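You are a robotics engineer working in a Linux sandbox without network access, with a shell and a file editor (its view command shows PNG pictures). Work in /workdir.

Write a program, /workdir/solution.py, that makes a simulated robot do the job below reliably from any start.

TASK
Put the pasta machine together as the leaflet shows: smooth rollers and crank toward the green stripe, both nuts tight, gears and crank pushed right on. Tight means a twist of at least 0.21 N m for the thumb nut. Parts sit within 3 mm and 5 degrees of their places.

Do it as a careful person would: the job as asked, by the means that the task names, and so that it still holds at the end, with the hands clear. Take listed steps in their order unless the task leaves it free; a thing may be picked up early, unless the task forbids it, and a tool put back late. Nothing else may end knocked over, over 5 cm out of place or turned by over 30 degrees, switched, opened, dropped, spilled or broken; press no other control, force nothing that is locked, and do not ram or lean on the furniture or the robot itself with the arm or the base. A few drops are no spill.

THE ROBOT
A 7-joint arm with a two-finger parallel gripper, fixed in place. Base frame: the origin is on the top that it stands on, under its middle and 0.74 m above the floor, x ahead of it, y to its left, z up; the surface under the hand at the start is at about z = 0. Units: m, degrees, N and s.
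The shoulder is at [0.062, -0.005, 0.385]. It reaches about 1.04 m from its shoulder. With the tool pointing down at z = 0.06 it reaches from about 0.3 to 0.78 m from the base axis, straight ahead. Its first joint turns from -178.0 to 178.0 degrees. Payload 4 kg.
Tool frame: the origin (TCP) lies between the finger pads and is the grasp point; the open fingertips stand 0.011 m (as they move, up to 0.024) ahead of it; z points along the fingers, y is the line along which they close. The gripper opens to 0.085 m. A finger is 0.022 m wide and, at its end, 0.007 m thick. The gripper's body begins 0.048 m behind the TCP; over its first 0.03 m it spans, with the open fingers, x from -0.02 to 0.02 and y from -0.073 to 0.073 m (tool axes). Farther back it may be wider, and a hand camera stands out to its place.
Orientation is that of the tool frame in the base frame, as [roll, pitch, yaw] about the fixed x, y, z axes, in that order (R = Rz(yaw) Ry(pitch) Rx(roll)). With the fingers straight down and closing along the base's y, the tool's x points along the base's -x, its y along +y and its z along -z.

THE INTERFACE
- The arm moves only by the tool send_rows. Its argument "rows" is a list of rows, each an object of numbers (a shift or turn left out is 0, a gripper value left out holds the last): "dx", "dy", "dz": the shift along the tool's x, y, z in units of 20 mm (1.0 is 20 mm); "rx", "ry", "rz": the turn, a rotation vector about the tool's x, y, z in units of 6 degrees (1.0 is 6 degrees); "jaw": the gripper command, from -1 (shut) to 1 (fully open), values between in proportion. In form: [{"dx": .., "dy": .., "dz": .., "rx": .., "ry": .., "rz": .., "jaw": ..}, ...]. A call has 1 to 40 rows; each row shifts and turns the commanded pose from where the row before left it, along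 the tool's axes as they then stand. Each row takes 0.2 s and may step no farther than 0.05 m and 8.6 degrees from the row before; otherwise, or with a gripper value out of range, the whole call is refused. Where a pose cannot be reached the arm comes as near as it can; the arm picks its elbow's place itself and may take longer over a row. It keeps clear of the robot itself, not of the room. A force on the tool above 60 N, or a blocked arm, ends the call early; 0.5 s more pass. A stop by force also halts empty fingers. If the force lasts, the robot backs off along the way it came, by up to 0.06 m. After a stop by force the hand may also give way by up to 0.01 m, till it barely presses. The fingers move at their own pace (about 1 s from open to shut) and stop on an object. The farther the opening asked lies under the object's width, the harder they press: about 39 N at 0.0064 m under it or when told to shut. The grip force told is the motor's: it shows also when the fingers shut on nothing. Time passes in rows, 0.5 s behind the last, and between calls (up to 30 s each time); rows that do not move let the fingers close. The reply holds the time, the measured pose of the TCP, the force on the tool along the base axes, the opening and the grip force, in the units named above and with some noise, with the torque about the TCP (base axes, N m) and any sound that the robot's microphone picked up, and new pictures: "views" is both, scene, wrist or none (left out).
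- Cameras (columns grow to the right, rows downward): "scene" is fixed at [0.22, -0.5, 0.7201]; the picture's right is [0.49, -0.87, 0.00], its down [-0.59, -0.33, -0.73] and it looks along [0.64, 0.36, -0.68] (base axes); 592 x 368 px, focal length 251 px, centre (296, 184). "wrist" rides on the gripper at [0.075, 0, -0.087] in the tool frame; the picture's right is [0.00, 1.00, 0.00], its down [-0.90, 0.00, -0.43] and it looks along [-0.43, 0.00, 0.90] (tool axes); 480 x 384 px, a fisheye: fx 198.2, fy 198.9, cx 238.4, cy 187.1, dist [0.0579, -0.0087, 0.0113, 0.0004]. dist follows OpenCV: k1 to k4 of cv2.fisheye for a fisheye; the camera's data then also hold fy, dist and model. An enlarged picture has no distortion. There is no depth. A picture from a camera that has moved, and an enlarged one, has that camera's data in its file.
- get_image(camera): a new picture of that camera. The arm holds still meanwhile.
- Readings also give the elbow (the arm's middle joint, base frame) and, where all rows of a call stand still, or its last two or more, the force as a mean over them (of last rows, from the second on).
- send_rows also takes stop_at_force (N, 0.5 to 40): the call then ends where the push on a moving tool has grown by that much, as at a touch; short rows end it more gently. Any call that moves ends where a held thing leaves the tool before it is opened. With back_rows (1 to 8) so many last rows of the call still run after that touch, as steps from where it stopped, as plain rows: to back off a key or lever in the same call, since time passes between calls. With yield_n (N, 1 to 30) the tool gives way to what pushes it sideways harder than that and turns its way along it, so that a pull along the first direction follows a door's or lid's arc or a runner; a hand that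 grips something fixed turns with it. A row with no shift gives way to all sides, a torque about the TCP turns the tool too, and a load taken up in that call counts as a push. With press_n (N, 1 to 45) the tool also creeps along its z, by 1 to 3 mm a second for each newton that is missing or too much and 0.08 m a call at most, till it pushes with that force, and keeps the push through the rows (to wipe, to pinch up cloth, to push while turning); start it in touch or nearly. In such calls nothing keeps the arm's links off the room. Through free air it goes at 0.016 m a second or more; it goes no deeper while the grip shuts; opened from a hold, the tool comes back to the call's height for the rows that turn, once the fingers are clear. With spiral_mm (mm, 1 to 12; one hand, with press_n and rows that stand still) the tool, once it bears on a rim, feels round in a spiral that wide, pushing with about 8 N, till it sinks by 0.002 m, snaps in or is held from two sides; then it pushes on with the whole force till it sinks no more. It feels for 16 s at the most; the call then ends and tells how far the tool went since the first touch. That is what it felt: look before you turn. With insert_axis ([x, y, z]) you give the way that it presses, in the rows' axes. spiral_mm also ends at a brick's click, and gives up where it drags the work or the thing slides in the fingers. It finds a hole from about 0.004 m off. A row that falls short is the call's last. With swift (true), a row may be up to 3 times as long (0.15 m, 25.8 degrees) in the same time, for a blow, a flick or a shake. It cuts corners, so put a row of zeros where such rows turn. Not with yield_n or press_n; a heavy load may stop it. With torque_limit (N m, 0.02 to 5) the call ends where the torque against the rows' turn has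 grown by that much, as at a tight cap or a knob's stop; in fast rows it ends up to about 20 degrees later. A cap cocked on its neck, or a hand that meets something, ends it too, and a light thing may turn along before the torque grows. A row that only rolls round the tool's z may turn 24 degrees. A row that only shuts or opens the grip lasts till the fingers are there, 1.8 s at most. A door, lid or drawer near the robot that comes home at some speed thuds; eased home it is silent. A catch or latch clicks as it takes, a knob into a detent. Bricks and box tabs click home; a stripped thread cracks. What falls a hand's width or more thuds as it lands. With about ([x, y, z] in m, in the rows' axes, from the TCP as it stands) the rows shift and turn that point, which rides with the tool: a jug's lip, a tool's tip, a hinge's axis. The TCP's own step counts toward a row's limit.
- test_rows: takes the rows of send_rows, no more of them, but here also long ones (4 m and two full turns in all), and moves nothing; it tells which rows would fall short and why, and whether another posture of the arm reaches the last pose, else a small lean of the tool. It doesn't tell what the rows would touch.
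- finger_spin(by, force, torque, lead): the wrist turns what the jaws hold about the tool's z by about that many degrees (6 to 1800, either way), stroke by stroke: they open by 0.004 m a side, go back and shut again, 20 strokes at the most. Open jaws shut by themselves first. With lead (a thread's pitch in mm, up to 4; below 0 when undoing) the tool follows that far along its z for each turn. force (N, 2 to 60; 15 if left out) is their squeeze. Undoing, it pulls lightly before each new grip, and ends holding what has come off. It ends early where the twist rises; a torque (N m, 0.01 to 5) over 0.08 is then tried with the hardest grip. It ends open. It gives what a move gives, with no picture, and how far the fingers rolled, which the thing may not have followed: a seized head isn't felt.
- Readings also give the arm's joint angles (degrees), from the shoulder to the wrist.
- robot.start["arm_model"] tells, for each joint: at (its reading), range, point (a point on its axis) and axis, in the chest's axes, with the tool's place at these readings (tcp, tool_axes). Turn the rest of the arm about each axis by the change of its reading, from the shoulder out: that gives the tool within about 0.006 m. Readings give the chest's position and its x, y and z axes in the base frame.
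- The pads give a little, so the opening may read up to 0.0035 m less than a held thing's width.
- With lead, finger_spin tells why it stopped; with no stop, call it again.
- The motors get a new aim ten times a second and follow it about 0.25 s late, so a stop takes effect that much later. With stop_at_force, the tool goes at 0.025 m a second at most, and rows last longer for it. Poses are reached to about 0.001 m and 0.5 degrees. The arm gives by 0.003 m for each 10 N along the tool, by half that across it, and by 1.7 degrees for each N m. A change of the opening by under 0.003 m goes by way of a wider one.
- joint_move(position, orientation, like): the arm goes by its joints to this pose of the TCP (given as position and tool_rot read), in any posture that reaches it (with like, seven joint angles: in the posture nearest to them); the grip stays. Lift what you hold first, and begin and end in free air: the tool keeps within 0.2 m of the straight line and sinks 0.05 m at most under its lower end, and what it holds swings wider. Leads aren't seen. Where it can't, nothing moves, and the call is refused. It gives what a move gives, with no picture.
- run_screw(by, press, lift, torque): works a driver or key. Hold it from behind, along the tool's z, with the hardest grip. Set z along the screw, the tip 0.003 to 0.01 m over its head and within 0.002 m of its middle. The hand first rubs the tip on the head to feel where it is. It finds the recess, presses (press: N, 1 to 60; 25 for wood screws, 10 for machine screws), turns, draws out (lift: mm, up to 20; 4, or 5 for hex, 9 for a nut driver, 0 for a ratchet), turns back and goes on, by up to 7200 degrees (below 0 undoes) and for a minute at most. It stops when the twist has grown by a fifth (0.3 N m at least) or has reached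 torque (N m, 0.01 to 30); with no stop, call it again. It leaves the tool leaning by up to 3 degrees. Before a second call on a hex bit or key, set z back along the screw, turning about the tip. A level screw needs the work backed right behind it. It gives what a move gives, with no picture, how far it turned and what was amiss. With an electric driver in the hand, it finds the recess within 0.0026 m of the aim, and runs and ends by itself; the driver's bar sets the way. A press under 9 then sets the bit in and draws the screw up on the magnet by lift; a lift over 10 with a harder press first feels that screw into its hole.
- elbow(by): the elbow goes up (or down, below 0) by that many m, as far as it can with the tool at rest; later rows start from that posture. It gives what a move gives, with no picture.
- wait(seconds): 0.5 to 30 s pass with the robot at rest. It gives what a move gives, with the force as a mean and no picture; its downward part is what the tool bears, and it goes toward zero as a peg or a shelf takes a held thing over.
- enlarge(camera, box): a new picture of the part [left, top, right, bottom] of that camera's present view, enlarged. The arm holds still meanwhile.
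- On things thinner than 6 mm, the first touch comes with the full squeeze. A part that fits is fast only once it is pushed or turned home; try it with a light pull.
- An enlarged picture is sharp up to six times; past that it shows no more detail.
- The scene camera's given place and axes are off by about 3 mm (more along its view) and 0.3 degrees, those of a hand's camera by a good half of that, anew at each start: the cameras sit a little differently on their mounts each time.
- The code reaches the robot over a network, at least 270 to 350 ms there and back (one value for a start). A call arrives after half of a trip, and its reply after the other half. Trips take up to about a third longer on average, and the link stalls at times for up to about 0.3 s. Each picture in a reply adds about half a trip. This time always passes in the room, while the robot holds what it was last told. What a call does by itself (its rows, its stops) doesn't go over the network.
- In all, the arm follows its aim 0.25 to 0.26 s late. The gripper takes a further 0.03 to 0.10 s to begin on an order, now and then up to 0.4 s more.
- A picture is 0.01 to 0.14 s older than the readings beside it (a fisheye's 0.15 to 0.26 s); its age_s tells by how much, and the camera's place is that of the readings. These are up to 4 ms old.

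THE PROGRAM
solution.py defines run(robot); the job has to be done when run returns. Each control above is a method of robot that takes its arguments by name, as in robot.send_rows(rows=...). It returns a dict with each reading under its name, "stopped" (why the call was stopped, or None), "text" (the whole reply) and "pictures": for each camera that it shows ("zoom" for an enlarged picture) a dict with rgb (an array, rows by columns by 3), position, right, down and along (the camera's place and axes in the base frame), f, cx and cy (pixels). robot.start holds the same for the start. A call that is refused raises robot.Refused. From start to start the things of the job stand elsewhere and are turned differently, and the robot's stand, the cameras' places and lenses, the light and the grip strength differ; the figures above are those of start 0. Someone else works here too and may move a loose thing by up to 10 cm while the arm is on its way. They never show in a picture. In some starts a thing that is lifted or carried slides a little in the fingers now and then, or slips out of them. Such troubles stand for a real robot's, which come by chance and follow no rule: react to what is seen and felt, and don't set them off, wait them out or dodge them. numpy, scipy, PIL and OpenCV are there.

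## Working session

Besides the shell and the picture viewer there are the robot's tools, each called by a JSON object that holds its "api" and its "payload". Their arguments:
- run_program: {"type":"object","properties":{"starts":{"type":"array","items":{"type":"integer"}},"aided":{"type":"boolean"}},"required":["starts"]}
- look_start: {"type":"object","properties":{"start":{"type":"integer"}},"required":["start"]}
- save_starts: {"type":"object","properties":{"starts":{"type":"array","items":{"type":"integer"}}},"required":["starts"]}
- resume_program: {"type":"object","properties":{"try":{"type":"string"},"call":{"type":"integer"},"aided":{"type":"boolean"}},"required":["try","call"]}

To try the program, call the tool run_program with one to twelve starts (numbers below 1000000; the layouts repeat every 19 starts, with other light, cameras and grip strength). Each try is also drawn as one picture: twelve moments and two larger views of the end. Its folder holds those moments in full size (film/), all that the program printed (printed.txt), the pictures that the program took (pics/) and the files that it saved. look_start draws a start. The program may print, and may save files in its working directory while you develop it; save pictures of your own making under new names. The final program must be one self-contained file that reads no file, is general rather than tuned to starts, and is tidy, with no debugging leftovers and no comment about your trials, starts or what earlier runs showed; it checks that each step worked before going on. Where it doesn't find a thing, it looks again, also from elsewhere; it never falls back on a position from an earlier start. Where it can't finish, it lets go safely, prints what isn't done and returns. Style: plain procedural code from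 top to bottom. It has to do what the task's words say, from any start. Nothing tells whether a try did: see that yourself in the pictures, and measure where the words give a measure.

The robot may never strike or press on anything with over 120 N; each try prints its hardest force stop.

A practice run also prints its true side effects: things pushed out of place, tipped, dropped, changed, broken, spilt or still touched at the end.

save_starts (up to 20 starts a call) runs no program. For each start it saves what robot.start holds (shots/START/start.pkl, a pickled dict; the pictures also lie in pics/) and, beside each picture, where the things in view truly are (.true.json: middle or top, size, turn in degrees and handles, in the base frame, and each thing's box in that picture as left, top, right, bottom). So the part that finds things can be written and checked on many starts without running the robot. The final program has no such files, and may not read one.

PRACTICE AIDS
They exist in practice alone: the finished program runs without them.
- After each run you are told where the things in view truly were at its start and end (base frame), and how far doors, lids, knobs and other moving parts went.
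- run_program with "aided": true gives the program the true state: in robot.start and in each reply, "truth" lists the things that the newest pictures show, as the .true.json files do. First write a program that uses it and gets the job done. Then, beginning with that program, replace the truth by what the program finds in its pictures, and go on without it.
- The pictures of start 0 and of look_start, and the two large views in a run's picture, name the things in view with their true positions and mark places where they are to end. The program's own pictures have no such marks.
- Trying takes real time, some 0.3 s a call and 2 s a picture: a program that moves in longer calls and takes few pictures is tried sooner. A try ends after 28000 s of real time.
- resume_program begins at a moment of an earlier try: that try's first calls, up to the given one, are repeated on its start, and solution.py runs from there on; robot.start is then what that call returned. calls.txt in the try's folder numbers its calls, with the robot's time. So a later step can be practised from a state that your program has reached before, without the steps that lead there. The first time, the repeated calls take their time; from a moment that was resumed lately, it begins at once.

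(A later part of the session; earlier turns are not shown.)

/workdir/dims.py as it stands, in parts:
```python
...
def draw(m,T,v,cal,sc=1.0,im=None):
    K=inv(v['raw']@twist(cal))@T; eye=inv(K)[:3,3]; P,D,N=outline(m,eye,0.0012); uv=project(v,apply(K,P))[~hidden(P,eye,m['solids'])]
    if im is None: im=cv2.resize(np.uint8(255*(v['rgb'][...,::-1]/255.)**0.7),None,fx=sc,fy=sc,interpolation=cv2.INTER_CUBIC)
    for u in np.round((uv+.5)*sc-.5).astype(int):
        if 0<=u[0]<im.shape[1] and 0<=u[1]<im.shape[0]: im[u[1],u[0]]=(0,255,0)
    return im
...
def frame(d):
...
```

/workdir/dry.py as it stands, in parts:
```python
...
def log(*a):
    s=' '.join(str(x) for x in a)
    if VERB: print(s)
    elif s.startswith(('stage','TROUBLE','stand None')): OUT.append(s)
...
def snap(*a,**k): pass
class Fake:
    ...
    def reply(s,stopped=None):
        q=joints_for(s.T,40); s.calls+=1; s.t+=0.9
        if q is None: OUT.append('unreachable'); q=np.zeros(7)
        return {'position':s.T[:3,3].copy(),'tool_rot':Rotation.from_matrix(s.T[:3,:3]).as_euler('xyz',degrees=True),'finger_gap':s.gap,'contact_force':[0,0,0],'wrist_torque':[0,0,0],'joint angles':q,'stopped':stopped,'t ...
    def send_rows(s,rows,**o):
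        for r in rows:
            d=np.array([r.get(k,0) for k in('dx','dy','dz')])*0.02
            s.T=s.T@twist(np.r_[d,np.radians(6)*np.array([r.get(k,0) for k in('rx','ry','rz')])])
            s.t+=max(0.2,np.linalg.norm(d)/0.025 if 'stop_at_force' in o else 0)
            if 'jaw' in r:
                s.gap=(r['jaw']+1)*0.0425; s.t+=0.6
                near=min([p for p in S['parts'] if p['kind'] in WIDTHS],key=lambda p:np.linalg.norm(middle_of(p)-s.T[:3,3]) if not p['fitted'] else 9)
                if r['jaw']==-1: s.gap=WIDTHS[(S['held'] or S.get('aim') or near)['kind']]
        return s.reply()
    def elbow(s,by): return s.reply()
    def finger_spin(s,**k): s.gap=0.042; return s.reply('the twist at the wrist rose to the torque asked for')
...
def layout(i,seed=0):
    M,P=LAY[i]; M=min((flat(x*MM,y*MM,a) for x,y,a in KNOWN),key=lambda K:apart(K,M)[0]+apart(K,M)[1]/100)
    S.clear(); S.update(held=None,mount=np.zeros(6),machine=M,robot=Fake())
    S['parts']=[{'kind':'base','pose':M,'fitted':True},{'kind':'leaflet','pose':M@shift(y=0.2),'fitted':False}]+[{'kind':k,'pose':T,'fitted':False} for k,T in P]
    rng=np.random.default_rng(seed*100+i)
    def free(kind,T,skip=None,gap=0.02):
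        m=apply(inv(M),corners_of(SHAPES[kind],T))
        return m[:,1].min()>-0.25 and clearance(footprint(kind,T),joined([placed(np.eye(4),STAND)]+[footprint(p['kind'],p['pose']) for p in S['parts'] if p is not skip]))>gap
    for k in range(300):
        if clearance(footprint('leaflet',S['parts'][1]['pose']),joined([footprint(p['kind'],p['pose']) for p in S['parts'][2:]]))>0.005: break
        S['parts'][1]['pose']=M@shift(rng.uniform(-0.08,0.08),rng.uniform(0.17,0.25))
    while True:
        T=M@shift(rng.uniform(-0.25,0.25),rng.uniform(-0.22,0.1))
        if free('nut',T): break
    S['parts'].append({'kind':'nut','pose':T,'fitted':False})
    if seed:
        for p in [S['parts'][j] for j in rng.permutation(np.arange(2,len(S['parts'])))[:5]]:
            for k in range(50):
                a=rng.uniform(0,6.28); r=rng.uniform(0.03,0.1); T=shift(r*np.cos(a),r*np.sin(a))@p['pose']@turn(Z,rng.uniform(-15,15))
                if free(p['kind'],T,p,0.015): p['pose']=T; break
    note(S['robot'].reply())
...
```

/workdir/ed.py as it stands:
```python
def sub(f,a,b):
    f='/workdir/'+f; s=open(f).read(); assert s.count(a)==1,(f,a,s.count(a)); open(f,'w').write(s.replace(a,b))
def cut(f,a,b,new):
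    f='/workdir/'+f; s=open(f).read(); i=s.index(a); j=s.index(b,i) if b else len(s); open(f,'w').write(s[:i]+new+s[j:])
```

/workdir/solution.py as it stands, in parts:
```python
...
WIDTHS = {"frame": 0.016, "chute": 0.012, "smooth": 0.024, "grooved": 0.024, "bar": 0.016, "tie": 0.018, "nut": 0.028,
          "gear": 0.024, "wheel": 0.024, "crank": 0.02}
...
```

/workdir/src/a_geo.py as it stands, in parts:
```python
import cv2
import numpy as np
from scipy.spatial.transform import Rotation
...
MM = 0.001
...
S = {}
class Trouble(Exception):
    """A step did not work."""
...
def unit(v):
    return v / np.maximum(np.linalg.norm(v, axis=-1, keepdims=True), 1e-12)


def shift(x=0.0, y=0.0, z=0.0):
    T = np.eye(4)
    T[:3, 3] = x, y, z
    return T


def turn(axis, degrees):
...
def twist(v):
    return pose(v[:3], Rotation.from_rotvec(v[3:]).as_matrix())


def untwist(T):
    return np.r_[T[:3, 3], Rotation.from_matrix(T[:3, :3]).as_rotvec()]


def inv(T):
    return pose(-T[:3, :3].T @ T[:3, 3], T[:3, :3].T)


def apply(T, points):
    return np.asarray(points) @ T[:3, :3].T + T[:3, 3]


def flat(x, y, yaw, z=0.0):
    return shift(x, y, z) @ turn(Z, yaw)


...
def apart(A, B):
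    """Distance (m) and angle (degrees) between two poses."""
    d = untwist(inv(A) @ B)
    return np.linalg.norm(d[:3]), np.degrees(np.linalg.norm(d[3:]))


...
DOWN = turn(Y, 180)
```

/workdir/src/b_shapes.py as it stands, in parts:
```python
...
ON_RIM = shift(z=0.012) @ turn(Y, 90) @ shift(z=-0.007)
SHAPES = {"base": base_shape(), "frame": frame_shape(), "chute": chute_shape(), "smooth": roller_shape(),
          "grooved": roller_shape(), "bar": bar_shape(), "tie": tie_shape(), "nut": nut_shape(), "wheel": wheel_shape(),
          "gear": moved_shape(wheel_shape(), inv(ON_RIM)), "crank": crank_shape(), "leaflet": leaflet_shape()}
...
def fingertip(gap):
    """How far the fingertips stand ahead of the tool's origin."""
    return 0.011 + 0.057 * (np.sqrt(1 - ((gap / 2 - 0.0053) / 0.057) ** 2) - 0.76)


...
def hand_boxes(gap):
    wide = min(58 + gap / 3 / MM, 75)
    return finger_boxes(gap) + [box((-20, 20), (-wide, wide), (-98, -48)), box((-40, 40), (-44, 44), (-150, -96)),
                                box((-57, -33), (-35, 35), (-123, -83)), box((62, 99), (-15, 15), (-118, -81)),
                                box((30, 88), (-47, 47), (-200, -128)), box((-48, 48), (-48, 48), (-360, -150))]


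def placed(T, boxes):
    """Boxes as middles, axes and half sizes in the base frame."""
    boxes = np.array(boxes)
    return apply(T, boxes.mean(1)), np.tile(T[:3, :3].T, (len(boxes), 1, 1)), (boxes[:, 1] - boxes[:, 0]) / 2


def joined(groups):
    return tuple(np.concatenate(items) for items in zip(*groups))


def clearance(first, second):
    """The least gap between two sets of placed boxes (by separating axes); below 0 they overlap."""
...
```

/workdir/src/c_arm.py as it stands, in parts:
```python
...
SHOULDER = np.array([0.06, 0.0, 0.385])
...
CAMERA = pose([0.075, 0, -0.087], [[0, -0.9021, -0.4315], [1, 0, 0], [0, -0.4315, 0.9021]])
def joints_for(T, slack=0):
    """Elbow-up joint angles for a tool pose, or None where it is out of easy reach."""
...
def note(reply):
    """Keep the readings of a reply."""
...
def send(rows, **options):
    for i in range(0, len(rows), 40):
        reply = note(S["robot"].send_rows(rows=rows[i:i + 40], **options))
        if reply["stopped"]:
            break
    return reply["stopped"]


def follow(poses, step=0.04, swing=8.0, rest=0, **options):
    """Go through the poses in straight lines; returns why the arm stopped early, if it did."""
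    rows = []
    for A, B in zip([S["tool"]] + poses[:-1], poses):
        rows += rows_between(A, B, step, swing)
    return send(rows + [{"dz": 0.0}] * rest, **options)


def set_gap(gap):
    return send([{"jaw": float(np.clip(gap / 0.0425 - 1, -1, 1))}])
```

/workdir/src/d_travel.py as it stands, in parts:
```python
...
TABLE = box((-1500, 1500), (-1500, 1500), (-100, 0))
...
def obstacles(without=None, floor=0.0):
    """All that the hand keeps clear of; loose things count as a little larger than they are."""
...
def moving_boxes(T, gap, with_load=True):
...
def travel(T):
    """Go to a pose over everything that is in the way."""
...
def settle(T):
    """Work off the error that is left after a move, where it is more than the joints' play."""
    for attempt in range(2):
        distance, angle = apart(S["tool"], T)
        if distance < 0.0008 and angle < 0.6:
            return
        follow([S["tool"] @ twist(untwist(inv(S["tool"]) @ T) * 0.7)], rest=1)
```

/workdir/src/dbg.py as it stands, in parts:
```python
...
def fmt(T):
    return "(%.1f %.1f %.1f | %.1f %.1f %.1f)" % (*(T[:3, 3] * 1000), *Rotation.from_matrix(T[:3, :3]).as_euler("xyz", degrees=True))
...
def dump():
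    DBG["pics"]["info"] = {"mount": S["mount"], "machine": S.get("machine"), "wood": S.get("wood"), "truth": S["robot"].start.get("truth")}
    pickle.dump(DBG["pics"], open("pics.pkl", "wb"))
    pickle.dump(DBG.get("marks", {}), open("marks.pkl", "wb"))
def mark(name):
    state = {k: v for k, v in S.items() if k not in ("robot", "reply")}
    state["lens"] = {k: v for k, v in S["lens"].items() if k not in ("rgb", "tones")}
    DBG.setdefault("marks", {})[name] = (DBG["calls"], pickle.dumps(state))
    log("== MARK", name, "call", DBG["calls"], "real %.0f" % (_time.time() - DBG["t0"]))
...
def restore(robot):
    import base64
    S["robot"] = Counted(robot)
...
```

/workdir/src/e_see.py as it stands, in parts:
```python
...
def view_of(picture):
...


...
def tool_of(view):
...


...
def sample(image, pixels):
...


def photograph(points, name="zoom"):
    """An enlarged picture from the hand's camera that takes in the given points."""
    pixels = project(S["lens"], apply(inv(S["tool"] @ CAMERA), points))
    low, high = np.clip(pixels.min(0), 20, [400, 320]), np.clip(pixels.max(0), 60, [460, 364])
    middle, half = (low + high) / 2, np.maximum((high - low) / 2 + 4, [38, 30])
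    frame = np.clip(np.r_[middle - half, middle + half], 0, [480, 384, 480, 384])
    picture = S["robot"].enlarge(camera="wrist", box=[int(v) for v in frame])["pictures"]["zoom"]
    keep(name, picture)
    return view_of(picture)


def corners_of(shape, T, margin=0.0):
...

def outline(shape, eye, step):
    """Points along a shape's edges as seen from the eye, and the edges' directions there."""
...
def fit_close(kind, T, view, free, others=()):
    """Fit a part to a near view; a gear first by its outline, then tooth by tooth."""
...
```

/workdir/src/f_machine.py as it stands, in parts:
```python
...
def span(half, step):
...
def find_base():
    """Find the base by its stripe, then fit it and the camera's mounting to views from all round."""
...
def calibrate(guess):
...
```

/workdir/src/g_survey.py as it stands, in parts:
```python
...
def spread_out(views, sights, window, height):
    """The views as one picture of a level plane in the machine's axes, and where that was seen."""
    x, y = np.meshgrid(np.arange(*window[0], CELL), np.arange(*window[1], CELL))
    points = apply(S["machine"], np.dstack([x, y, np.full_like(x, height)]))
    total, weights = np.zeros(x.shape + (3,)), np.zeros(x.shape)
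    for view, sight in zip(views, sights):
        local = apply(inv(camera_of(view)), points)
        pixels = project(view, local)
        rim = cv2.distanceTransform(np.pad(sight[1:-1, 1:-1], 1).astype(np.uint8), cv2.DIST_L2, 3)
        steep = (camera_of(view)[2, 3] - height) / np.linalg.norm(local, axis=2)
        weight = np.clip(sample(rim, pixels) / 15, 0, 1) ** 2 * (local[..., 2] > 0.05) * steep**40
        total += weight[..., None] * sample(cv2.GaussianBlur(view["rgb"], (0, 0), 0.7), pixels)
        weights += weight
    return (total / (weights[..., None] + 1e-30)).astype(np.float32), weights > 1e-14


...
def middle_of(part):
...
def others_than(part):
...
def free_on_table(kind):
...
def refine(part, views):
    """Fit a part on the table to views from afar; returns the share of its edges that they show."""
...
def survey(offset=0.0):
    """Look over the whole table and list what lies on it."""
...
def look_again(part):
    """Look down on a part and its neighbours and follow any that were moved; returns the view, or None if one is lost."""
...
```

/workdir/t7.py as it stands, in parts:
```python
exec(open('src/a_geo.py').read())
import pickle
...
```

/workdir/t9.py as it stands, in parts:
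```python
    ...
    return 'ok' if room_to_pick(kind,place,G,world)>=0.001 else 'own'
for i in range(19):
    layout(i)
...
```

View /workdir/tmp/a.png

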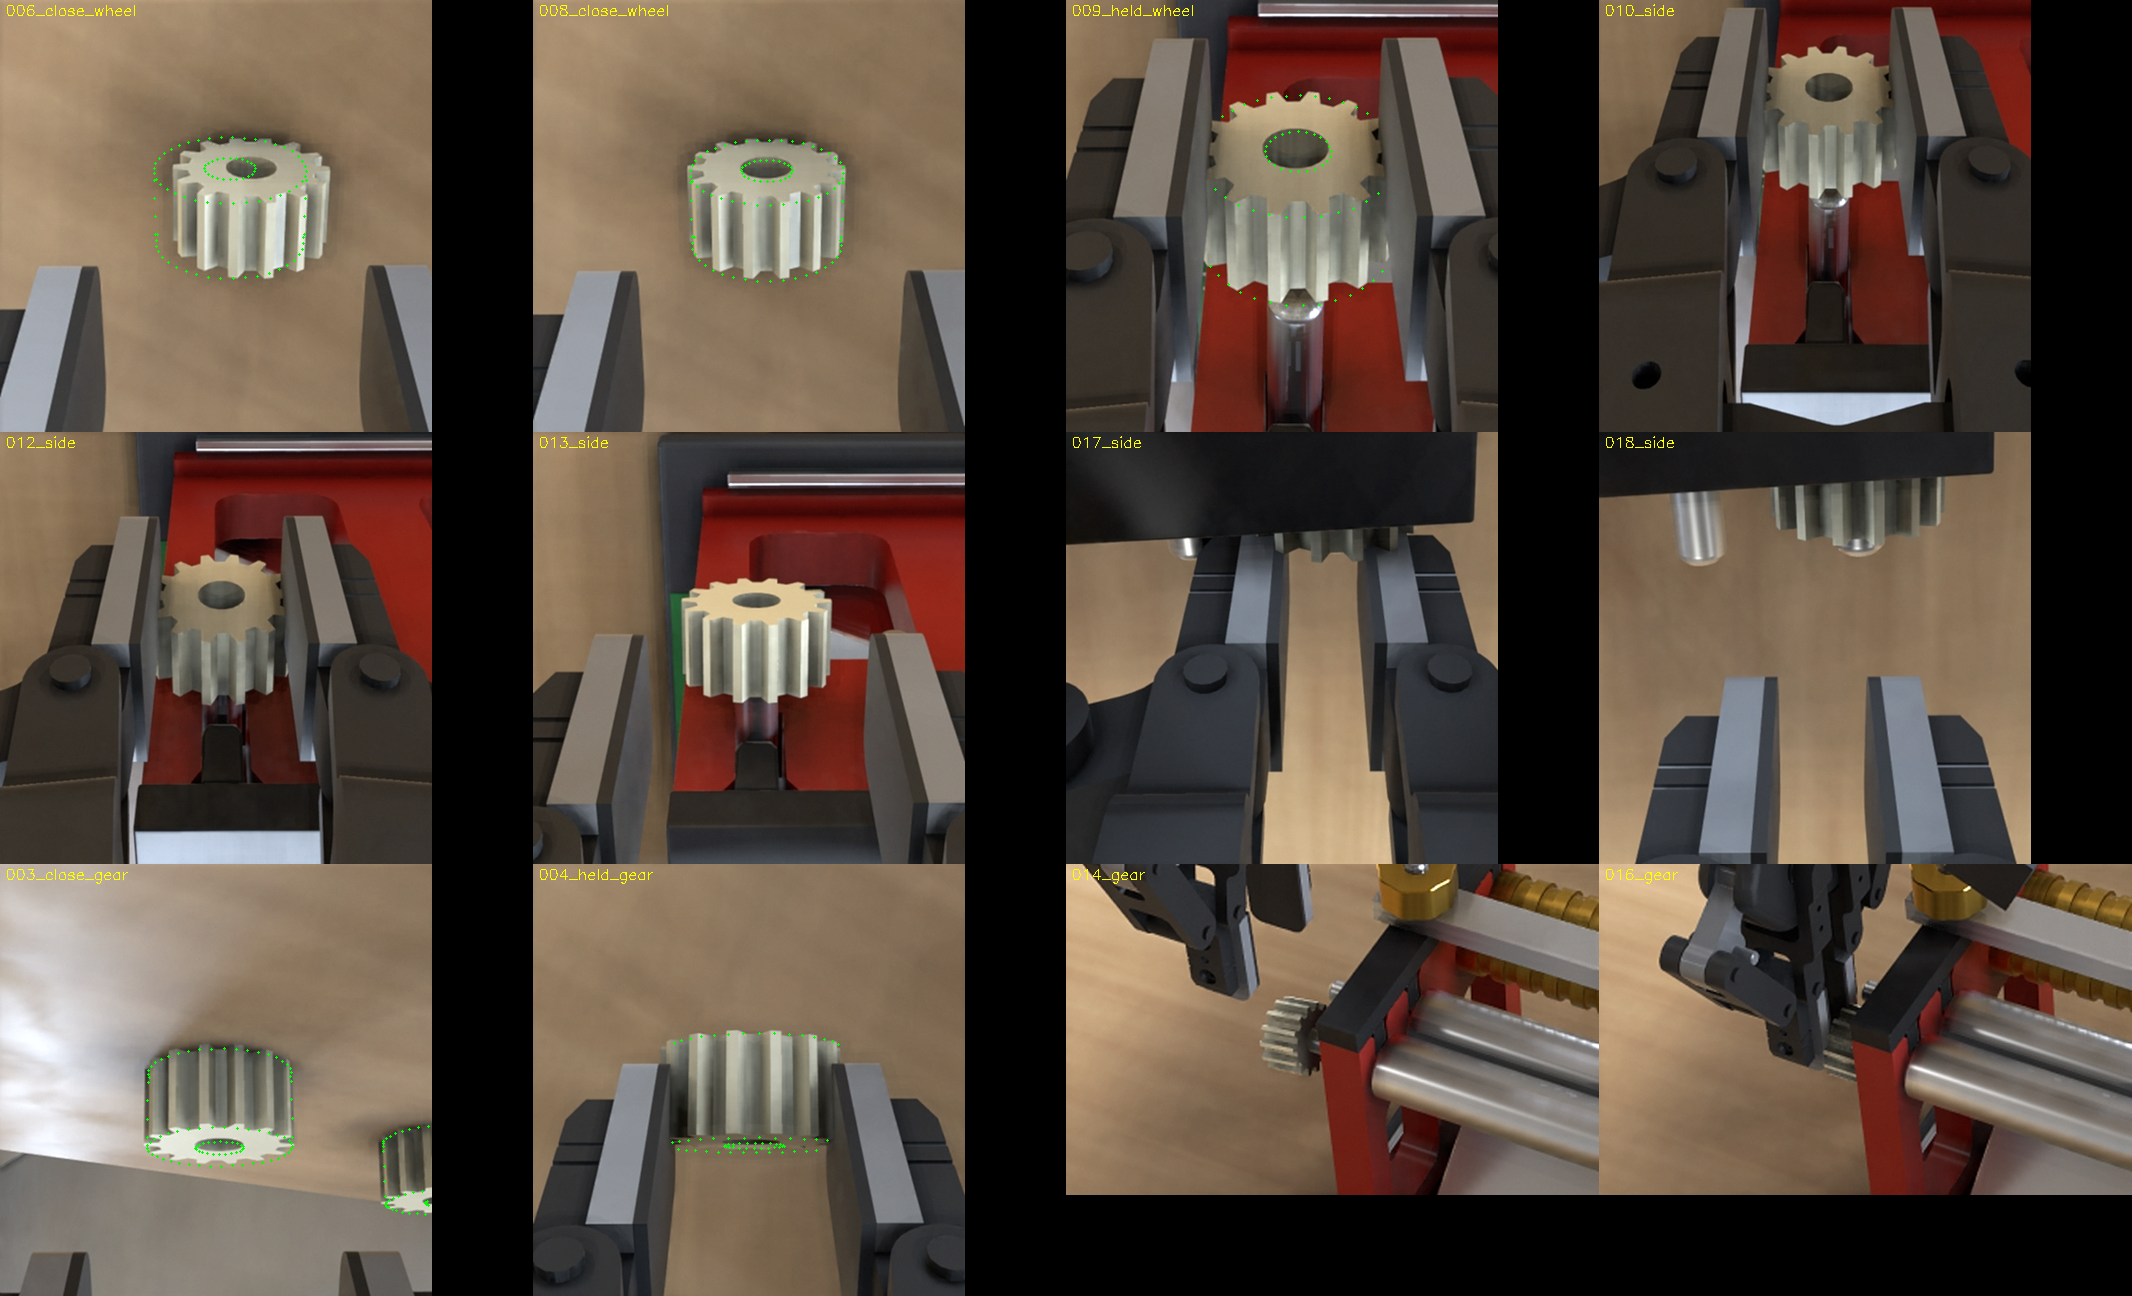

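```bash
cd /workdir
cat > src/h_plan.py <<'EOF'


# ---------------------------------------------------------------- choosing how to hold a part
# A grasp is the tool's pose in the part's axes, with the width held and a cost.
# It tilts about the line along which the fingers close, and leans across that line.

TILTS = (0, 10, -10, 20, -20, 30, -30, 38, -38, 45, -45, 52, -52)
BACK, OPEN, FLOOR = 0.06, 0.008, 1.6
PAD = np.stack(np.meshgrid(span(0.011, 0.001), [0], np.arange(-0.03, 0.0005, 0.001)), -1).reshape(-1, 3)


def grasp(cost, width, tip):
    return {"cost": cost, "width": width * MM, "pose": tip @ shift(z=-fingertip(width * MM))}


def pinch(cost, width, x, y, yaw, tilt, low, high, lean=0):
    """A grasp on two flat sides, with the pads bearing between two heights round x, y (mm)."""
    G = turn(Z, yaw) @ turn(X, lean) @ DOWN @ turn(Y, tilt)
    pad = apply(G, PAD)
    rise = low * MM - pad[:, 2].min() + abs(G[2, 1]) * ((width * MM + OPEN) / 2 + 0.007)
    bearing = pad[pad[:, 2] + rise <= max(high * MM, pad[:, 2].min() + rise)].mean(0)
    return [grasp(cost + abs(tilt) + 4 * abs(lean), width, shift(x * MM - bearing[0], y * MM - bearing[1], rise) @ G)]


def clasp(cost, width, x, y, yaw, tilt, past, lean=0):
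    """A grasp on something round that lies along x, with the fingertips about so many mm past its axis, if there is one."""
    radius = width / 2 * MM
    G = turn(Z, yaw) @ DOWN @ turn(Y, tilt)
    pad = apply(G, PAD)
    slant = 0.008 * abs(G[0, 2])
    deep = min(past * MM + slant, radius - FLOOR * MM - (radius + OPEN / 2 + 0.007) * abs(np.sin(np.radians(lean))))
    if deep < 0.0035 + slant / 2:
        return []
    rise = -deep - pad[:, 2].min()
    bearing = pad[np.abs(pad[:, 2] + rise) < 0.001].mean(0)
    tip = shift(x * MM, y * MM, radius) @ turn(X, lean) @ shift(-bearing[0], 0, rise) @ G
    return [grasp(cost + abs(tilt) + abs(lean), width, tip)]


def tipping(cost, yaw, tilt):
    """A slanting grasp on a gear that keeps the fingers off the table, lying as well as on its rim."""
    G = DOWN @ turn(Y, tilt)
    sine, cosine = np.abs(G[[0, 2], 2])
    tip = shift(np.sign(G[0, 2]) * (12 - FLOOR - 11 * cosine) * MM, 0, (FLOOR + 11 * sine) * MM)
    return dict(grasp(cost, 24, turn(Z, yaw) @ tip @ G), lying=ON_RIM @ turn(Z, 180 * (G[0, 2] < 0) - yaw))


def by_cost(ways):
    return sorted(ways, key=lambda way: way["cost"])


def grasps(kind):
    """The ways to hold a part so that it can be fitted, the cheapest first."""
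    ways = []
    for tilt in TILTS:
        for yaw in (0, 180):
            if kind == "frame":
                ways += pinch(0, 16, 0, 0, yaw + 90, tilt, 100, 124) + pinch(8, 16, 0, 0, yaw + 90, tilt, 108, 124)
            elif kind == "bar":
                ways += pinch(0, 16, 0, 0, yaw + 90, tilt, 14.8, 22.5)
            elif kind == "tie":
                ways += pinch(0, 18, 0, 0, yaw, tilt, FLOOR, 10)
            elif kind == "chute":
                for x in (0, -12, 12, -24, 24):
                    ways += pinch(abs(x), 12, x, 0, yaw, tilt, 47, 62)
            elif kind in ("smooth", "grooved"):
                for lean in (0, -9, 9):
                    ways += clasp(0, 24, 0, 0, yaw, tilt, 6, lean) + clasp(2, 24, 0, 0, yaw, tilt, 4, lean)
            elif kind == "nut" and abs(tilt) <= 0:
                for more in range(0, 180, 18):
                    ways += pinch(0, 27.7, 0, 0, yaw + more, tilt, 3, 14)
            elif kind == "wheel" and tilt == 0:
                ways += clasp(0, 24, -11.5, 0, yaw, 0, 5) + clasp(0, 24, 11.5, 0, yaw, 0, 5)
            elif kind == "crank" and tilt == 0:
                ways += clasp(0, 20, 10, 0, yaw, 0, 5)
    return by_cost(ways)


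def shifting_grasps(kind):
    """All the ways to hold a part that only has to go to another spot of the table."""
    sides = {"tie": (18, 0, 1.3, 10), "bar": (16, 90, 10, 22.5), "frame": (16, 90, 100, 124)}
    ways = grasps(kind)
    for tilt in TILTS:
        for yaw in (0, 180):
            if kind in sides:
                width, turned, low, high = sides[kind]
                for lean in (6, -6, 11, -11):
                    ways += pinch(40, width, 0, 0, yaw + turned, tilt, low, high, lean)
            elif kind in ("nut", "gear"):
                for more in range(0, 180, 18):
                    ways += pinch(0, 27.7 if kind == "nut" else 24, 0, 0, yaw + more, tilt, FLOOR, 14)
            elif kind == "wheel":
                ways += clasp(0, 24, 0, 0, yaw, tilt, 6) + pinch(5, 14, 0, 0, yaw + 90, tilt, 6, 22)
            elif kind == "crank":
                ways += pinch(0, 5, 25.5, 35, yaw + 90, tilt, 4, 16.5) + clasp(5, 20, 54, 70, yaw, tilt, 6)
            elif kind in ("smooth", "grooved"):
                for x, lean in ((-25, 0), (25, 0), (0, 14), (0, -14)):
                    ways += clasp(20, 24, x, 0, yaw, tilt, 6, lean)
    return by_cost(ways)


def room_for(poses, gap, world):
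    """The least clearance of the empty hand at the poses, or -1 where the arm cannot take one of them."""
    if any(joints_for(T) is None for T in poses):
        return -1
    room = 0.04
    for T in poses:
        room = min(room, clearance(moving_boxes(T, gap, False), world))
        if room < 0.001:
            break
    return room


def room_to_pick(kind, place, way, world):
    T = place @ way["pose"]
    way_in = [T, T @ shift(z=-0.015), T @ shift(z=-0.035), T @ shift(z=-BACK), shift(z=0.025) @ T]
    room = room_for(way_in, way["width"] + OPEN, world)
    if room < 0.001 or kind not in ("chute", "crank"):
        return room
    return min(room, clearance(placed(T, hand_boxes(way["width"] + OPEN)), placed(place, SHAPES[kind]["boxes"])))


def room_to_put(goal, way, world):
    T = goal["pose"] @ way.get("lying", np.eye(4)) @ way["pose"]
    way_in = [shift(*(goal["entry"] * k)) @ T for k in (0, 0.15, 0.5, 1)] + [T @ shift(z=-0.02), T @ shift(z=-0.04)]
    return room_for(way_in, way["width"] + 0.006, world)


def best_way(part, ways, goals):
    """The cheapest grasp and goal with room at both ends, or None."""
    world = obstacles(part)
    pairs = sorted((way["cost"] + goal["cost"], i, j) for i, way in enumerate(ways) for j, goal in enumerate(goals))
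    at_pick, best = {}, None
    for cost, i, j in pairs:
        if best is not None and cost >= best[0]:
            break
        if i not in at_pick:
            at_pick[i] = room_to_pick(part["kind"], part["pose"], ways[i], world)
        if at_pick[i] < 0.001:
            continue
        room = room_to_put(goals[j], ways[i], world)
        if room >= 0.001:
            ends = part["pose"], goals[j]["pose"] @ ways[i].get("lying", np.eye(4))
            first, last = (joints_for(T @ ways[i]["pose"]) for T in ends)
            cost += max(0.003 - min(room, at_pick[i]), 0) * 2000 + max(abs(first[6]), abs(last[6]), 130) / 8 - 130 / 8
            if best is None or cost < best[0]:
                best = cost, ways[i], dict(goals[j], pose=ends[1], spot=goals[j]["pose"])
    return None if best is None else best[1:]


def can_pick(kind, place, ways, world):
    return any(room_to_pick(kind, place, way, world) >= 0.001 for way in ways)


def suited(kind, goals, world):
    """The cheaper grasps with which a part can be brought to one of the goals."""
    ways = []
    for way in grasps(kind):
        if ways and way["cost"] > ways[0]["cost"] + 25:
            break
        if any(room_to_put(goal, way, world) >= 0.001 for goal in goals):
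            ways.append(way)
    return ways


def goal_at(x, y, z, turned, entry, cost=0.0):
    """A place on the machine (mm, its axes) and the way back out of it, from where the part is brought in."""
    return {"pose": S["machine"] @ shift(x * MM, y * MM, z * MM) @ turned, "cost": cost,
            "entry": S["machine"][:3, :3] @ np.array(entry) * MM}


def room_on_table(points, world):
    """How far each point of the table is from the nearest thing and from the table's front edge."""
    room = apply(inv(S["table"]), points)[..., 1] + 0.245
    for middle, axes, half in zip(*world):
        if middle[2] > 0:
            beyond = np.abs((points - middle * [1, 1, 0]) @ axes.T) - half
            room = np.minimum(room, np.linalg.norm(np.maximum(beyond, 0), axis=-1))
    return room


def free_spots(kind, near, ways, world, count=40):
    """Goals on the open table, within easy reach, from which a part can be taken anew in one of the ways."""
    x, y = np.meshgrid(span(0.55, 0.005), span(0.3, 0.005))
    room = room_on_table(apply(S["table"], np.dstack([x, y, 0 * x])), world).astype(np.float32)
    rim = outline(SHAPES[kind], Z, 0.01)[0] * [1, 1, 0]
    spots = np.stack(np.meshgrid(span(0.44, 0.02), span(0.2, 0.02), [0]), -1).reshape(-1, 3)
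    middles = apply(S["table"], spots)
    out = np.linalg.norm(middles[:, :2] - SHOULDER[:2], axis=1)
    options = []
    for yaw in range(0, 360, 30):
        points = spots[:, None] + apply(turn(Z, yaw), rim - rim.mean(0))
        least = sample(room, (points[..., :2] + [0.55, 0.3]) / 0.005).min(1)
        costs = 250 * np.maximum(0.07 - least, 0) + 40 * np.abs(out - 0.46) + 10 * np.linalg.norm(middles - near, axis=1)
        options += [(costs[i], yaw, i) for i in np.nonzero((least > 0.012) & (out > 0.26) & (out < 0.7))[0]]
    goals, tried = [], []
    for cost, yaw, i in sorted(options):
        if len(goals) < count and len(tried) < 4 * count:
            if all(yaw != other or np.linalg.norm(spots[i] - spot) > 0.05 for other, spot in tried):
                tried.append((yaw, spots[i]))
                T = S["table"] @ flat(*spots[i, :2], yaw) @ shift(*-rim.mean(0))
                if can_pick(kind, T, ways, world):
                    goals.append({"pose": T, "entry": Z * 0.03, "cost": cost})
    return goals
EOF
cat > src/i_hand.py <<'EOF'


# ---------------------------------------------------------------- taking, checking and letting go

class Dropped(Trouble):
    """The part has left the fingers."""


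def loose_parts(kind):
    return [part for part in S["parts"] if part["kind"] == kind and not part["fitted"]]


def take(part, way):
    """Grip a part from the table and lift it; returns whether it is in the hand."""
    kind, G = part["kind"], way["pose"]
    set_gap(way["width"] + OPEN)
    travel(part["pose"] @ G @ shift(z=-BACK))
    before = part["pose"]
    close = photograph(corners_of(SHAPES[kind], before, 0.012), "close_" + kind)
    seen, share = fit_close(kind, before, close, free_on_table(kind), others_than(part))
    log("  close", kind, fmt(inv(before) @ seen), "%.2f" % share)
    if share < 0.4 or apart(before, seen)[0] > 0.005:
        return False
    part["pose"] = seen
    T = seen @ G
    if follow([T @ shift(z=-0.035), T], rest=1, stop_at_force=6) and apart(S["tool"], T)[0] > 0.002:
        follow([T @ shift(z=-BACK)])
        return False
    off = untwist(inv(S["tool"]) @ T) * [1, 0, 1, 0, 1, 0]
    set_gap(0)
    S["held"], S["grip"], S["width"] = part, twist(off) @ inv(G), way["width"]
    if holding():
        follow([shift(z=0.025) @ S["tool"]], step=0.008)
    if holding():
        return True
    let_go(0.02)
    return False


def holding():
    return -0.004 < S["gap"] - S["width"] < 0.0025


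def still_holding():
    if not holding():
        raise Dropped("it slipped from the fingers")


def let_go(opening=0.006):
    """Open the fingers a little and draw them back."""
    set_gap(S["width"] + opening)
    S["held"] = None
    follow([S["tool"] @ shift(z=-0.04)], step=0.012)


def check_grip():
    """Measure from a picture how the held part sits between the fingers, and follow it where it has slid."""
    part = S["held"]
    T = S["tool"] @ S["grip"]
    view = photograph(corners_of(SHAPES[part["kind"]], T, 0.008), "held_" + part["kind"])
    pads = inv(T) @ tool_of(view) @ shift(z=fingertip(S["gap"]) - 0.006)
    x, y, z = pads[:3, :3].T
    free = np.array([np.r_[x, 0, 0, 0], np.r_[z, 0, 0, 0], np.r_[np.cross(pads[:3, 3], y), y]])
    seen, share = fit_close(part["kind"], T, view, free)
    slid = untwist(inv(pads) @ inv(T) @ seen @ pads)
    log("  held", part["kind"], fmt(twist(slid)), "%.2f" % share)
    if share > 0.45 and (abs(slid[0]) > 0.0012 or abs(slid[2]) > 0.002 or abs(slid[4]) > np.radians(1.5)):
        S["grip"] = inv(tool_of(view)) @ seen
        log("  SLID")


def entry_of(goal):
    return shift(*goal["entry"]) @ goal["pose"] @ inv(S["grip"])


def bring(goal):
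    """Carry the held part to where it enters its goal."""
    travel(entry_of(goal))
    still_holding()
    check_grip()
    settle(entry_of(goal))


def set_down(goal):
    """Put the held part on the table."""
    bring(goal)
    follow([shift(z=0.004) @ goal["pose"] @ inv(S["grip"])], step=0.005, stop_at_force=4)
    follow([shift(z=-0.001) @ goal["pose"] @ inv(S["grip"])], step=0.001, stop_at_force=2)
    part = S["held"]
    let_go(OPEN)
    part["pose"] = goal["spot"]


def in_sight(part):
    """Look at a part anew; returns whether it was seen well."""
    view = look_again(part)
    return view is not None and refine(part, [view]) > 0.35


def shift_aside(part, ways, world):
    """Move a part to a free spot from which it can be taken in one of the ways; returns whether that could be tried."""
    kind = part["kind"]
    plan = best_way(part, shifting_grasps(kind), free_spots(kind, part["pose"][:3, 3], ways, world))
    log("stage", kind, plan and (fmt(plan[0]["pose"] @ DOWN), fmt(inv(S["machine"]) @ plan[1]["pose"])))
    if plan is not None and take(part, plan[0]):
        set_down(plan[1])
    return plan is not None


def stand_up(part, ways, world):
    """Tip a gear onto its rim at a free spot; returns whether that could be tried."""
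    slants = [tipping(cost, yaw, tilt) for tilt, cost in ((-50, 0), (-44, 4), (42, 10), (48, 10)) for yaw in range(0, 360, 20)]
    plan = best_way(part, slants, free_spots("wheel", part["pose"][:3, 3], ways, world))
    log("stand", plan and (fmt(plan[0]["pose"] @ DOWN), fmt(inv(S["machine"]) @ plan[1]["spot"])))
    if plan is not None and take(part, plan[0]):
        set_down(plan[1])
        part["kind"] = "wheel"
    return plan is not None


def slide_chute(part, world):
    """Slide the chute over the table by its fin, between leaning, open fingers; returns whether that could be tried."""
    ways = [way for way in grasps("chute") if way["cost"] < 35]
    for far in (0.06, -0.06, 0.09, -0.09, 0.12, -0.12, 0.15, -0.15, 0.18, -0.18, 0.03, -0.03):
        path = [part["pose"] @ shift(y=k) for k in np.linspace(0, far, 7)]
        eaves = [apply(T, [(x, y, 0) for x in span(0.064, 0.016) for y in (-0.055, 0.055)]) for T in path[1:]]
        if room_on_table(np.array(eaves), world).min() < 0.004 or not can_pick("chute", path[-1], ways, world):
            continue
        for lean in (15, -15, 22, -22, 29, -29, 36, -36):
            gap, slope = 0.024 + abs(lean) * 0.0002, np.radians(lean)
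            for tilt, yaw in [(tilt, yaw) for tilt in (0, 15, -15, 30, -30) for yaw in (0, 180)]:
                height = 0.044 + gap / 2 * abs(np.sin(slope)) + 0.011 * abs(np.sin(np.radians(tilt)))
                G = shift(0, 0.006 * np.tan(slope), height) @ turn(X, lean) @ turn(Z, yaw) @ DOWN @ turn(Y, tilt)
                hands = [T @ G @ shift(z=-fingertip(gap)) for T in path]
                if room_for(hands + [hands[k] @ shift(z=-BACK) for k in (0, -1)], gap, world) < 0.004:
                    continue
                log("stage drag%d/%d/%d" % (lean, tilt, far * 1000))
                set_gap(gap)
                travel(hands[0] @ shift(z=-BACK))
                if not follow([hands[0]], step=0.005, stop_at_force=5):
                    follow([hands[-1]], step=0.005, stop_at_force=12)
                    part["pose"] = shift(*(S["tool"] - hands[0])[:2, 3]) @ part["pose"] @ shift(y=-0.005 * np.sign(far))
                follow([S["tool"] @ shift(z=-0.04)], step=0.012)
                return True
    return False


def fetch(kind, goals):
    """Take a part of a kind so that it can go to one of the goals, by way of a free spot if need be; returns that goal."""
    awkward = []
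    for attempt in range(10):
        parts = loose_parts(kind) + (loose_parts("gear") if kind == "wheel" else [])
        parts.sort(key=lambda part: (part["kind"] != kind, np.linalg.norm(part["pose"][:2, 3] - goals[0]["pose"][:2, 3])))
        parts = [part for part in parts if not any(part is other for other in awkward)]
        if not parts or not in_sight(parts[0]):
            survey(0.02 * (attempt % 3))
            continue
        part, world = parts[0], obstacles(parts[0])
        plan = best_way(part, grasps(kind), goals) if part["kind"] == kind else None
        log("plan", kind, fmt(inv(S["machine"]) @ part["pose"]), plan and (fmt(plan[0]["pose"] @ DOWN), fmt(inv(S["machine"]) @ plan[1]["pose"])))
        if plan is not None:
            if take(part, plan[0]):
                return plan[1]
            continue
        ways = suited(kind, goals, world)
        if part["kind"] == "gear":
            tried = stand_up(part, ways, world) or shift_aside(part, shifting_grasps("gear")[:1], world)
        else:
            tried = shift_aside(part, ways, world) or kind == "chute" and slide_chute(part, world)
        if not tried:
            awkward.append(part)
    raise Trouble("it could not be taken")
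EOF
cat > src/j_steps.py <<'EOF'


# ---------------------------------------------------------------- the leaflet's steps

STUD_TOP, SHAFT_END, FRAME_FACE, AXIS = 170, 108, 88, 115
BOTH_WAYS = (np.eye(4), turn(Z, 180))
# The parts in the leaflet's order, with their places on the base (mm; x along the rollers, y away from the stripe).
BUILD = [("frame", -80, 0, 10), ("frame", 80, 0, 10), ("chute", 0, 0, 10), ("smooth", 0, -47, 103), ("smooth", 0, -22, 103),
         ("grooved", 0, 22, 103), ("grooved", 0, 47, 103), ("bar", -80, 0, 120.5), ("bar", 80, 0, 120.5), ("tie", 0, 0, 143),
         ("nut", -80, 0, 153), ("nut", 80, 0, 153), ("wheel", -95, -47, 103), ("wheel", -95, -22, 103),
         ("wheel", -95, 22, 103), ("wheel", -95, 47, 103), ("crank", 88, -47, 105)]


def make_room(step):
    """Shift each part that the next one on the machine would shut in, while it can still be reached."""
    built = [placed(S["machine"] @ shift(x * MM, y * MM, z * MM), SHAPES[kind]["boxes"]) for kind, x, y, z in BUILD]
    ground = [placed(np.eye(4), [TABLE]), placed(S["machine"], SHAPES["base"]["boxes"])]
    for kind in sorted({kind.replace("wheel", "gear") for kind, *place in BUILD[step + 1:]}):
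        ways = [way for way in shifting_grasps(kind) if way["cost"] < 55]
        for part in loose_parts(kind):
            now, then = (can_pick(kind, part["pose"], ways, joined(ground + built[:n])) for n in (step, step + 1))
            if now and not then and in_sight(part):
                shift_aside(part, ways[:2], joined([obstacles(part)] + built))


def height_over(goal):
    """How far the held part still is from its goal, along the way in."""
    return ((S["tool"] @ S["grip"])[:3, 3] - goal["pose"][:3, 3]) @ unit(goal["entry"])


def advance(goal, until, force, step=0.005):
    """Move the held part straight along its way in till it is so far from the goal; returns whether it was stopped."""
    move = unit(goal["entry"]) * (until - height_over(goal))
    stopped = follow([shift(*move) @ S["tool"]], step=step, stop_at_force=force)
    still_holding()
    return stopped


def feel_for_hole(goal):
    axis = S["tool"][:3, :3].T @ -unit(goal["entry"])
    send([{"dz": 0.0}] * 10, press_n=8, spiral_mm=3, insert_axis=axis.tolist())
    still_holding()


def slide_in(goal, mouths, slack, beyond=0.003):
    """Move the held part in, slowly past each mouth that it may catch on; returns whether it got to within the slack."""
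    for attempt in range(3):
        stopped = None
        for mouth in mouths:
            if not stopped and height_over(goal) > mouth + 0.006:
                stopped = advance(goal, mouth + 0.004, 6)
            if not stopped and height_over(goal) > mouth - 0.002:
                stopped = advance(goal, max(mouth - 0.004, -beyond), 4 + 2 * attempt, 0.0015)
        log("  in", "%.1f" % (height_over(goal) / MM), bool(stopped))
        if height_over(goal) < slack:
            return True
        if attempt < 2:
            feel_for_hole(goal)
    return False


def insert(goal, mouths, slack=0.0018, beyond=0.003):
    """Bring the held part to its goal; where it catches, back out, look and try again."""
    for attempt in range(3):
        bring(goal)
        if slide_in(goal, mouths, slack, beyond):
            log("  seat", S["held"]["kind"], fmt(inv(goal["pose"]) @ S["tool"] @ S["grip"]))
            return
        advance(goal, np.linalg.norm(goal["entry"]), 25)
    raise Trouble("it did not go in")


def finish(T):
    part = S["held"]
    let_go()
    part["pose"], part["fitted"] = T, True
    return part


def fit_on_studs(kind, x, z):
    """Slide a frame, a bearing bar or the tie bar down the studs."""
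    goal = fetch(kind, [goal_at(x, 0, z, turned, (0, 0, STUD_TOP + 8 - z)) for turned in BOTH_WAYS])
    lugs = 13.5 * MM * (kind == "bar")
    insert(goal, [(STUD_TOP - z) * MM - lugs, lugs + 0.002, 0])
    finish(goal["pose"])


def fit_chute():
    goal = fetch("chute", [goal_at(0, 0, 10, turned, (0, 0, 170)) for turned in BOTH_WAYS])
    insert(goal, [0.004, 0])
    finish(goal["pose"])


def fit_roller(kind, y):
    """Lower a roller into its slots; beside another the hand leans away from that, and lets go a little early if it must."""
    goals = [goal_at(0, y, AXIS + higher, turn(X, roll) @ turned @ shift(z=-0.012), (0, 0, 42 - higher), abs(roll) / 3 + 3 * higher)
             for turned in BOTH_WAYS for roll in (0, -20, -35, -45, -55, 20, 35, 45) for higher in (0, 3, 6)]
    goal = fetch(kind, goals)
    insert(goal, [0.029, 0.02, 0], 0.003, 0.001)
    finish(S["machine"] @ shift(0, y * MM, 0.103))


def fit_nut(x):
    """Set a nut on its stud and spin it down till it is tight."""
    goal = fetch("nut", [goal_at(x, 0, 153, turn(Z, yaw), (0, 0, 25)) for yaw in range(0, 360, 18)])
    insert(goal, [0.017, 0.009], 0.011)
    tight = False
    for attempt in range(5):
        why = note(S["robot"].finger_spin(by=1800, force=20, torque=0.3, lead=1.25))["stopped"] or ""
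        log("  nut over", height_over(goal), why)
        slipped_at = re.search(r"about ([\d.]+) N m", why)
        tight = "rose to the torque" in why or (slipped_at and float(slipped_at.group(1)) > 0.25)
        if tight:
            break
    part, S["held"] = S["held"], None
    follow([S["tool"] @ shift(z=-0.04)], step=0.012)
    part["pose"], part["fitted"] = goal["pose"], True
    if not tight:
        raise Trouble("it did not come tight")


def push_home(side, y, face, home, gap):
    """Push along a shaft with the sides of the fingers; face and home (mm from the middle) are where the part ends now and should."""
    poses = [[S["machine"] @ shift(side * (x + 11) * MM, y * MM, 0.108) @ turn(Z, yaw) @ DOWN @ shift(z=-fingertip(gap))
              for x in (face + 4, home - 4)] for yaw in (0, 180)]
    poses = [pair for pair in poses if all(joints_for(T) is not None for T in pair)]
    if not poses:
        raise Trouble("it cannot be reached to be pushed on")
    outside, inside = min(poses, key=lambda pair: apart(pair[0], S["tool"])[1])
    set_gap(gap)
    travel(shift(z=0.03) @ outside)
    follow([outside], step=0.005, rest=1, stop_at_force=5)
    for force in (5, 8, 11):
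        follow([inside], step=0.0015, stop_at_force=force)
        reached = side * apply(inv(S["machine"]), S["tool"][:3, 3])[0] / MM - 11
        log("  pushed to", reached)
        if reached < home + 1.2:
            break
    follow([outside, shift(z=0.04) @ outside], step=0.01)
    if reached > home + 2:
        raise Trouble("it did not go right on")


def fit_gear(y):
    """Set a gear on the end of its shaft, then push it up to the frame."""
    goal = fetch("wheel", [goal_at(-SHAFT_END - 0.5, y, AXIS, turned @ shift(z=-0.012), (-16, 0, 0)) for turned in BOTH_WAYS])
    insert(goal, [0.0065, 0], 0.0015, 0.0)
    part = finish(goal["pose"])
    push_home(-1, y, SHAFT_END + 8, FRAME_FACE + 14, 0.012)
    part["pose"] = S["machine"] @ shift(-0.095, y * MM, 0.103)


def fit_crank():
    goals = [goal_at(SHAFT_END - depth, -47, AXIS, turn(X, roll) @ shift(z=-0.01), (depth + 10, 0, 0), abs(roll - 22) / 5 - 3 * depth)
             for roll in (16, 22, 28, 34) for depth in (12, 17)]
    goal = S["goal"] = fetch("crank", goals)
    depth = np.linalg.norm(goal["entry"]) - 0.01
    insert(goal, [depth, 0], 0.003, 0.002)
    part = finish(goal["pose"])


def fit_part(kind, x, y, z):
    if kind == "chute":
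        fit_chute()
    elif kind in ("smooth", "grooved"):
        fit_roller(kind, y)
    elif kind == "nut":
        fit_nut(x)
    elif kind == "wheel":
        fit_gear(y)
    elif kind == "crank":
        fit_crank()
    else:
        fit_on_studs(kind, x, z)
EOF
cat > m1.py <<'EOF'


def setup():
    g = find_base()
    S["parts"] = [{"kind": "base", "pose": g, "fitted": True}, {"kind": "leaflet", "pose": g @ shift(y=0.16), "fitted": False}]
    S["table"] = S["machine"] = S["parts"][0]["pose"] = calibrate(g)
    survey()
    for p in S["parts"]: log("  part", p["kind"], fmt(inv(S["machine"]) @ p["pose"]), "%.2f" % p.get("score", 0))


def step_for(k):
    def step():
        make_room(k)
        fit_part(*BUILD[k])
    return step
NAMES = "frame1 frame2 chute roller1 roller2 roller3 roller4 bar1 bar2 tie nut1 nut2 gear1 gear2 gear3 gear4 crank".split()
STEPS = [("setup", setup)] + [(n, step_for(k)) for k, n in enumerate(NAMES)]


def run(robot):
    S.update(parts=[], held=None, mount=np.zeros(6))
    first = restore(robot)
    note(robot.start)
    if first is None:
        S["lens"] = view_of(robot.start["pictures"]["wrist"])
        S["scene"] = {k: v for k, v in view_of(robot.start["pictures"]["scene"]).items() if k not in ("rgb", "tones")}
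    else:
        S.setdefault("table", S["machine"])
    names = [n for n, f in STEPS]
    try:
        for name, step in STEPS[names.index(first) if first else 0:names.index(LAST) + 1 if "LAST" in globals() else None]:
            mark(name)
            step()
            snap("after_" + name)
        mark("end")
    except Exception as e:
        import traceback
        log("TROUBLE", traceback.format_exc()); print("TROUBLE", name, repr(e))
    dump()
EOF
python3 - <<'EOF'
exec(open('/workdir/ed.py').read())
sub('src/a_geo.py','import cv2\n','import re\n\nimport cv2\n')
s=open('/workdir/src/g_survey.py').read().replace('S["machine"]','S["table"]'); open('/workdir/src/g_survey.py','w').write(s)
sub('src/e_see.py','''    middle, half = (low + high) / 2, np.maximum((high - low) / 2 + 4, [38, 30])''','''    distance = np.linalg.norm(apply(inv(S["tool"] @ CAMERA), points).mean(0))
    middle, half = (low + high) / 2, np.maximum((high - low) / 2 + 4, np.array([38, 30]) * max(1, 0.3 / distance))''')
sub('dry.py','''                near=min([p for p in S['parts'] if p['kind'] in WIDTHS],key=lambda p:np.linalg.norm(middle_of(p)-s.T[:3,3]) if not p['fitted'] else 9)
                if r['jaw']==-1: s.gap=WIDTHS[(S['held'] or S.get('aim') or near)['kind']]''','''                if r['jaw']==-1: s.gap=s.last-OPEN
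                s.last=s.gap''')
sub('dry.py','machine=M,','machine=M,table=M,')
sub('dry.py',"return s.reply()\n    def elbow","return s.reply()\n    def elbow")
EOF
cat > dall.sh <<'EOF'
#!/bin/bash
# dall.sh [seed] [layouts]
L=${2:-list(range(19))}
python3 dry.py m1.py "($L)[0::2]" ${1:-0} > tmp/d0.txt 2>&1 &
python3 dry.py m1.py "($L)[1::2]" ${1:-0} > tmp/d1.txt 2>&1
wait; cat tmp/d0.txt tmp/d1.txt | sed 's/stage //g; s/TROUBLE/!!/g; s/it could not be taken/ntk/g; s/ calls [0-9]*//' | sort -n
EOF
chmod +x dall.sh; ./dall.sh
```

```text
0 cpu 64 sim 1619 chute: chute None; drag22/0/-90; SURVEY; !! ntk | gear1: stand None; gear; !! ntk | gear1 slow 15 | gear2: stand None; gear; !! ntk | gear2 slow 13 | gear3: stand None; gear; !! ntk | gear3 slow 11 | gear4: stand None; gear; !! ntk | gear4 slow 15 | crank: crank
1 cpu 17 sim 942 chute: chute | roller1: tie | nut1: nut
2 cpu 23 sim 956 roller4: grooved | nut2: nut | crank: crank
3 cpu 108 sim 1661 roller1: tie | gear1: stand None; gear; !! ntk | gear1 slow 25 | gear2: stand None; gear; !! ntk | gear2 slow 22 | gear3: stand None; gear; !! ntk | gear3 slow 25 | gear4: stand None; gear; !! ntk | gear4 slow 26 | crank: crank
4 cpu 75 sim 1683 nut1: nut | nut2: nut | gear1: stand None; gear; !! ntk | gear1 slow 15 | gear2: stand None; gear; !! ntk | gear2 slow 15 | gear3: stand None; gear; !! ntk | gear3 slow 16 | gear4: stand None; gear; !! ntk | gear4 slow 15 | crank: crank
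5 cpu 17 sim 891 nut1: nut
6 cpu 75 sim 1713 roller1: tie | nut1: nut | gear1: stand None; gear; !! ntk | gear1 slow 21 | gear2: stand None; gear; !! ntk | gear2 slow 14 | gear3: stand None; gear; !! ntk | gear3 slow 15 | gear4: stand None; gear; !! ntk | gear4 slow 13 | crank: crank
7 cpu 95 sim 1659 chute: chute None; drag-15/0/60 | roller4: bar | gear1: stand None; gear; !! ntk | gear1 slow 24 | gear2: stand None; gear; !! ntk | gear2 slow 23 | gear3: stand None; gear; !! ntk | gear3 slow 18 | gear4: stand None; gear; !! ntk | gear4 slow 20 | crank: crank
8 cpu 109 sim 1679 nut1: nut | gear1: stand None; gear; !! ntk | gear1 slow 25 | gear2: stand None; gear; !! ntk | gear2 slow 27 | gear3: stand None; gear; !! ntk | gear3 slow 25 | gear4: stand None; gear; !! ntk | gear4 slow 24 | crank: crank
9 cpu 70 sim 1726 roller1: tie | nut1: nut | gear1: stand None; gear; !! ntk | gear1 slow 15 | gear2: stand None; gear; !! ntk | gear2 slow 14 | gear3: stand None; gear; !! ntk | gear3 slow 15 | gear4: stand None; gear; !! ntk | gear4 slow 15 | crank: crank
10 cpu 18 sim 933 chute: chute | roller1: tie None | roller4: grooved | tie: tie None; SURVEY; !! ntk | crank: crank
11 cpu 18 sim 1038 chute: chute | roller4: grooved | nut1: nut | crank: crank
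12 cpu 17 sim 957 chute: chute | roller1: tie | roller4: grooved
13 cpu 141 sim 1570 roller1: tie | gear1: stand None; gear; !! ntk | gear1 slow 34 | gear2: stand None; gear; !! ntk | gear2 slow 35 | gear3: stand None; gear; !! ntk | gear3 slow 30 | gear4: stand None; gear; !! ntk | gear4 slow 34 | crank: crank None; SURVEY; !! ntk
14 cpu 70 sim 1728 chute: chute None; drag15/15/-60; drag15/15/30 | roller1: tie | roller2: smooth | gear1: stand None; gear; !! ntk | gear1 slow 18 | gear2: stand None; gear; !! ntk | gear2 slow 12 | gear3: stand None; gear; !! ntk | gear3 slow 13 | gear4: stand None; gear; !! ntk | gear4 slow 13 | crank: crank
15 cpu 75 sim 1659 chute: chute | gear1: stand None; gear; !! ntk | gear1 slow 20 | gear2: stand None; gear; !! ntk | gear2 slow 15 | gear3: stand None; gear; !! ntk | gear3 slow 14 | gear4: stand None; gear; !! ntk | gear4 slow 17 | crank: crank
16 cpu 52 sim 1651 nut1: nut | gear1: stand None; gear; !! ntk | gear1 slow 16 | gear2: stand None; gear; !! ntk | gear2 slow 9 | gear3: stand None; gear; !! ntk | gear3 slow 9 | gear4: stand None; gear; !! ntk | gear4 slow 9 | crank: crank
17 cpu 17 sim 1004 chute: chute | roller1: tie | roller4: grooved | crank: crank
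18 cpu 14 sim 1032 chute: chute | roller1: tie | roller4: grooved | nut2: nut | crank: crank
```

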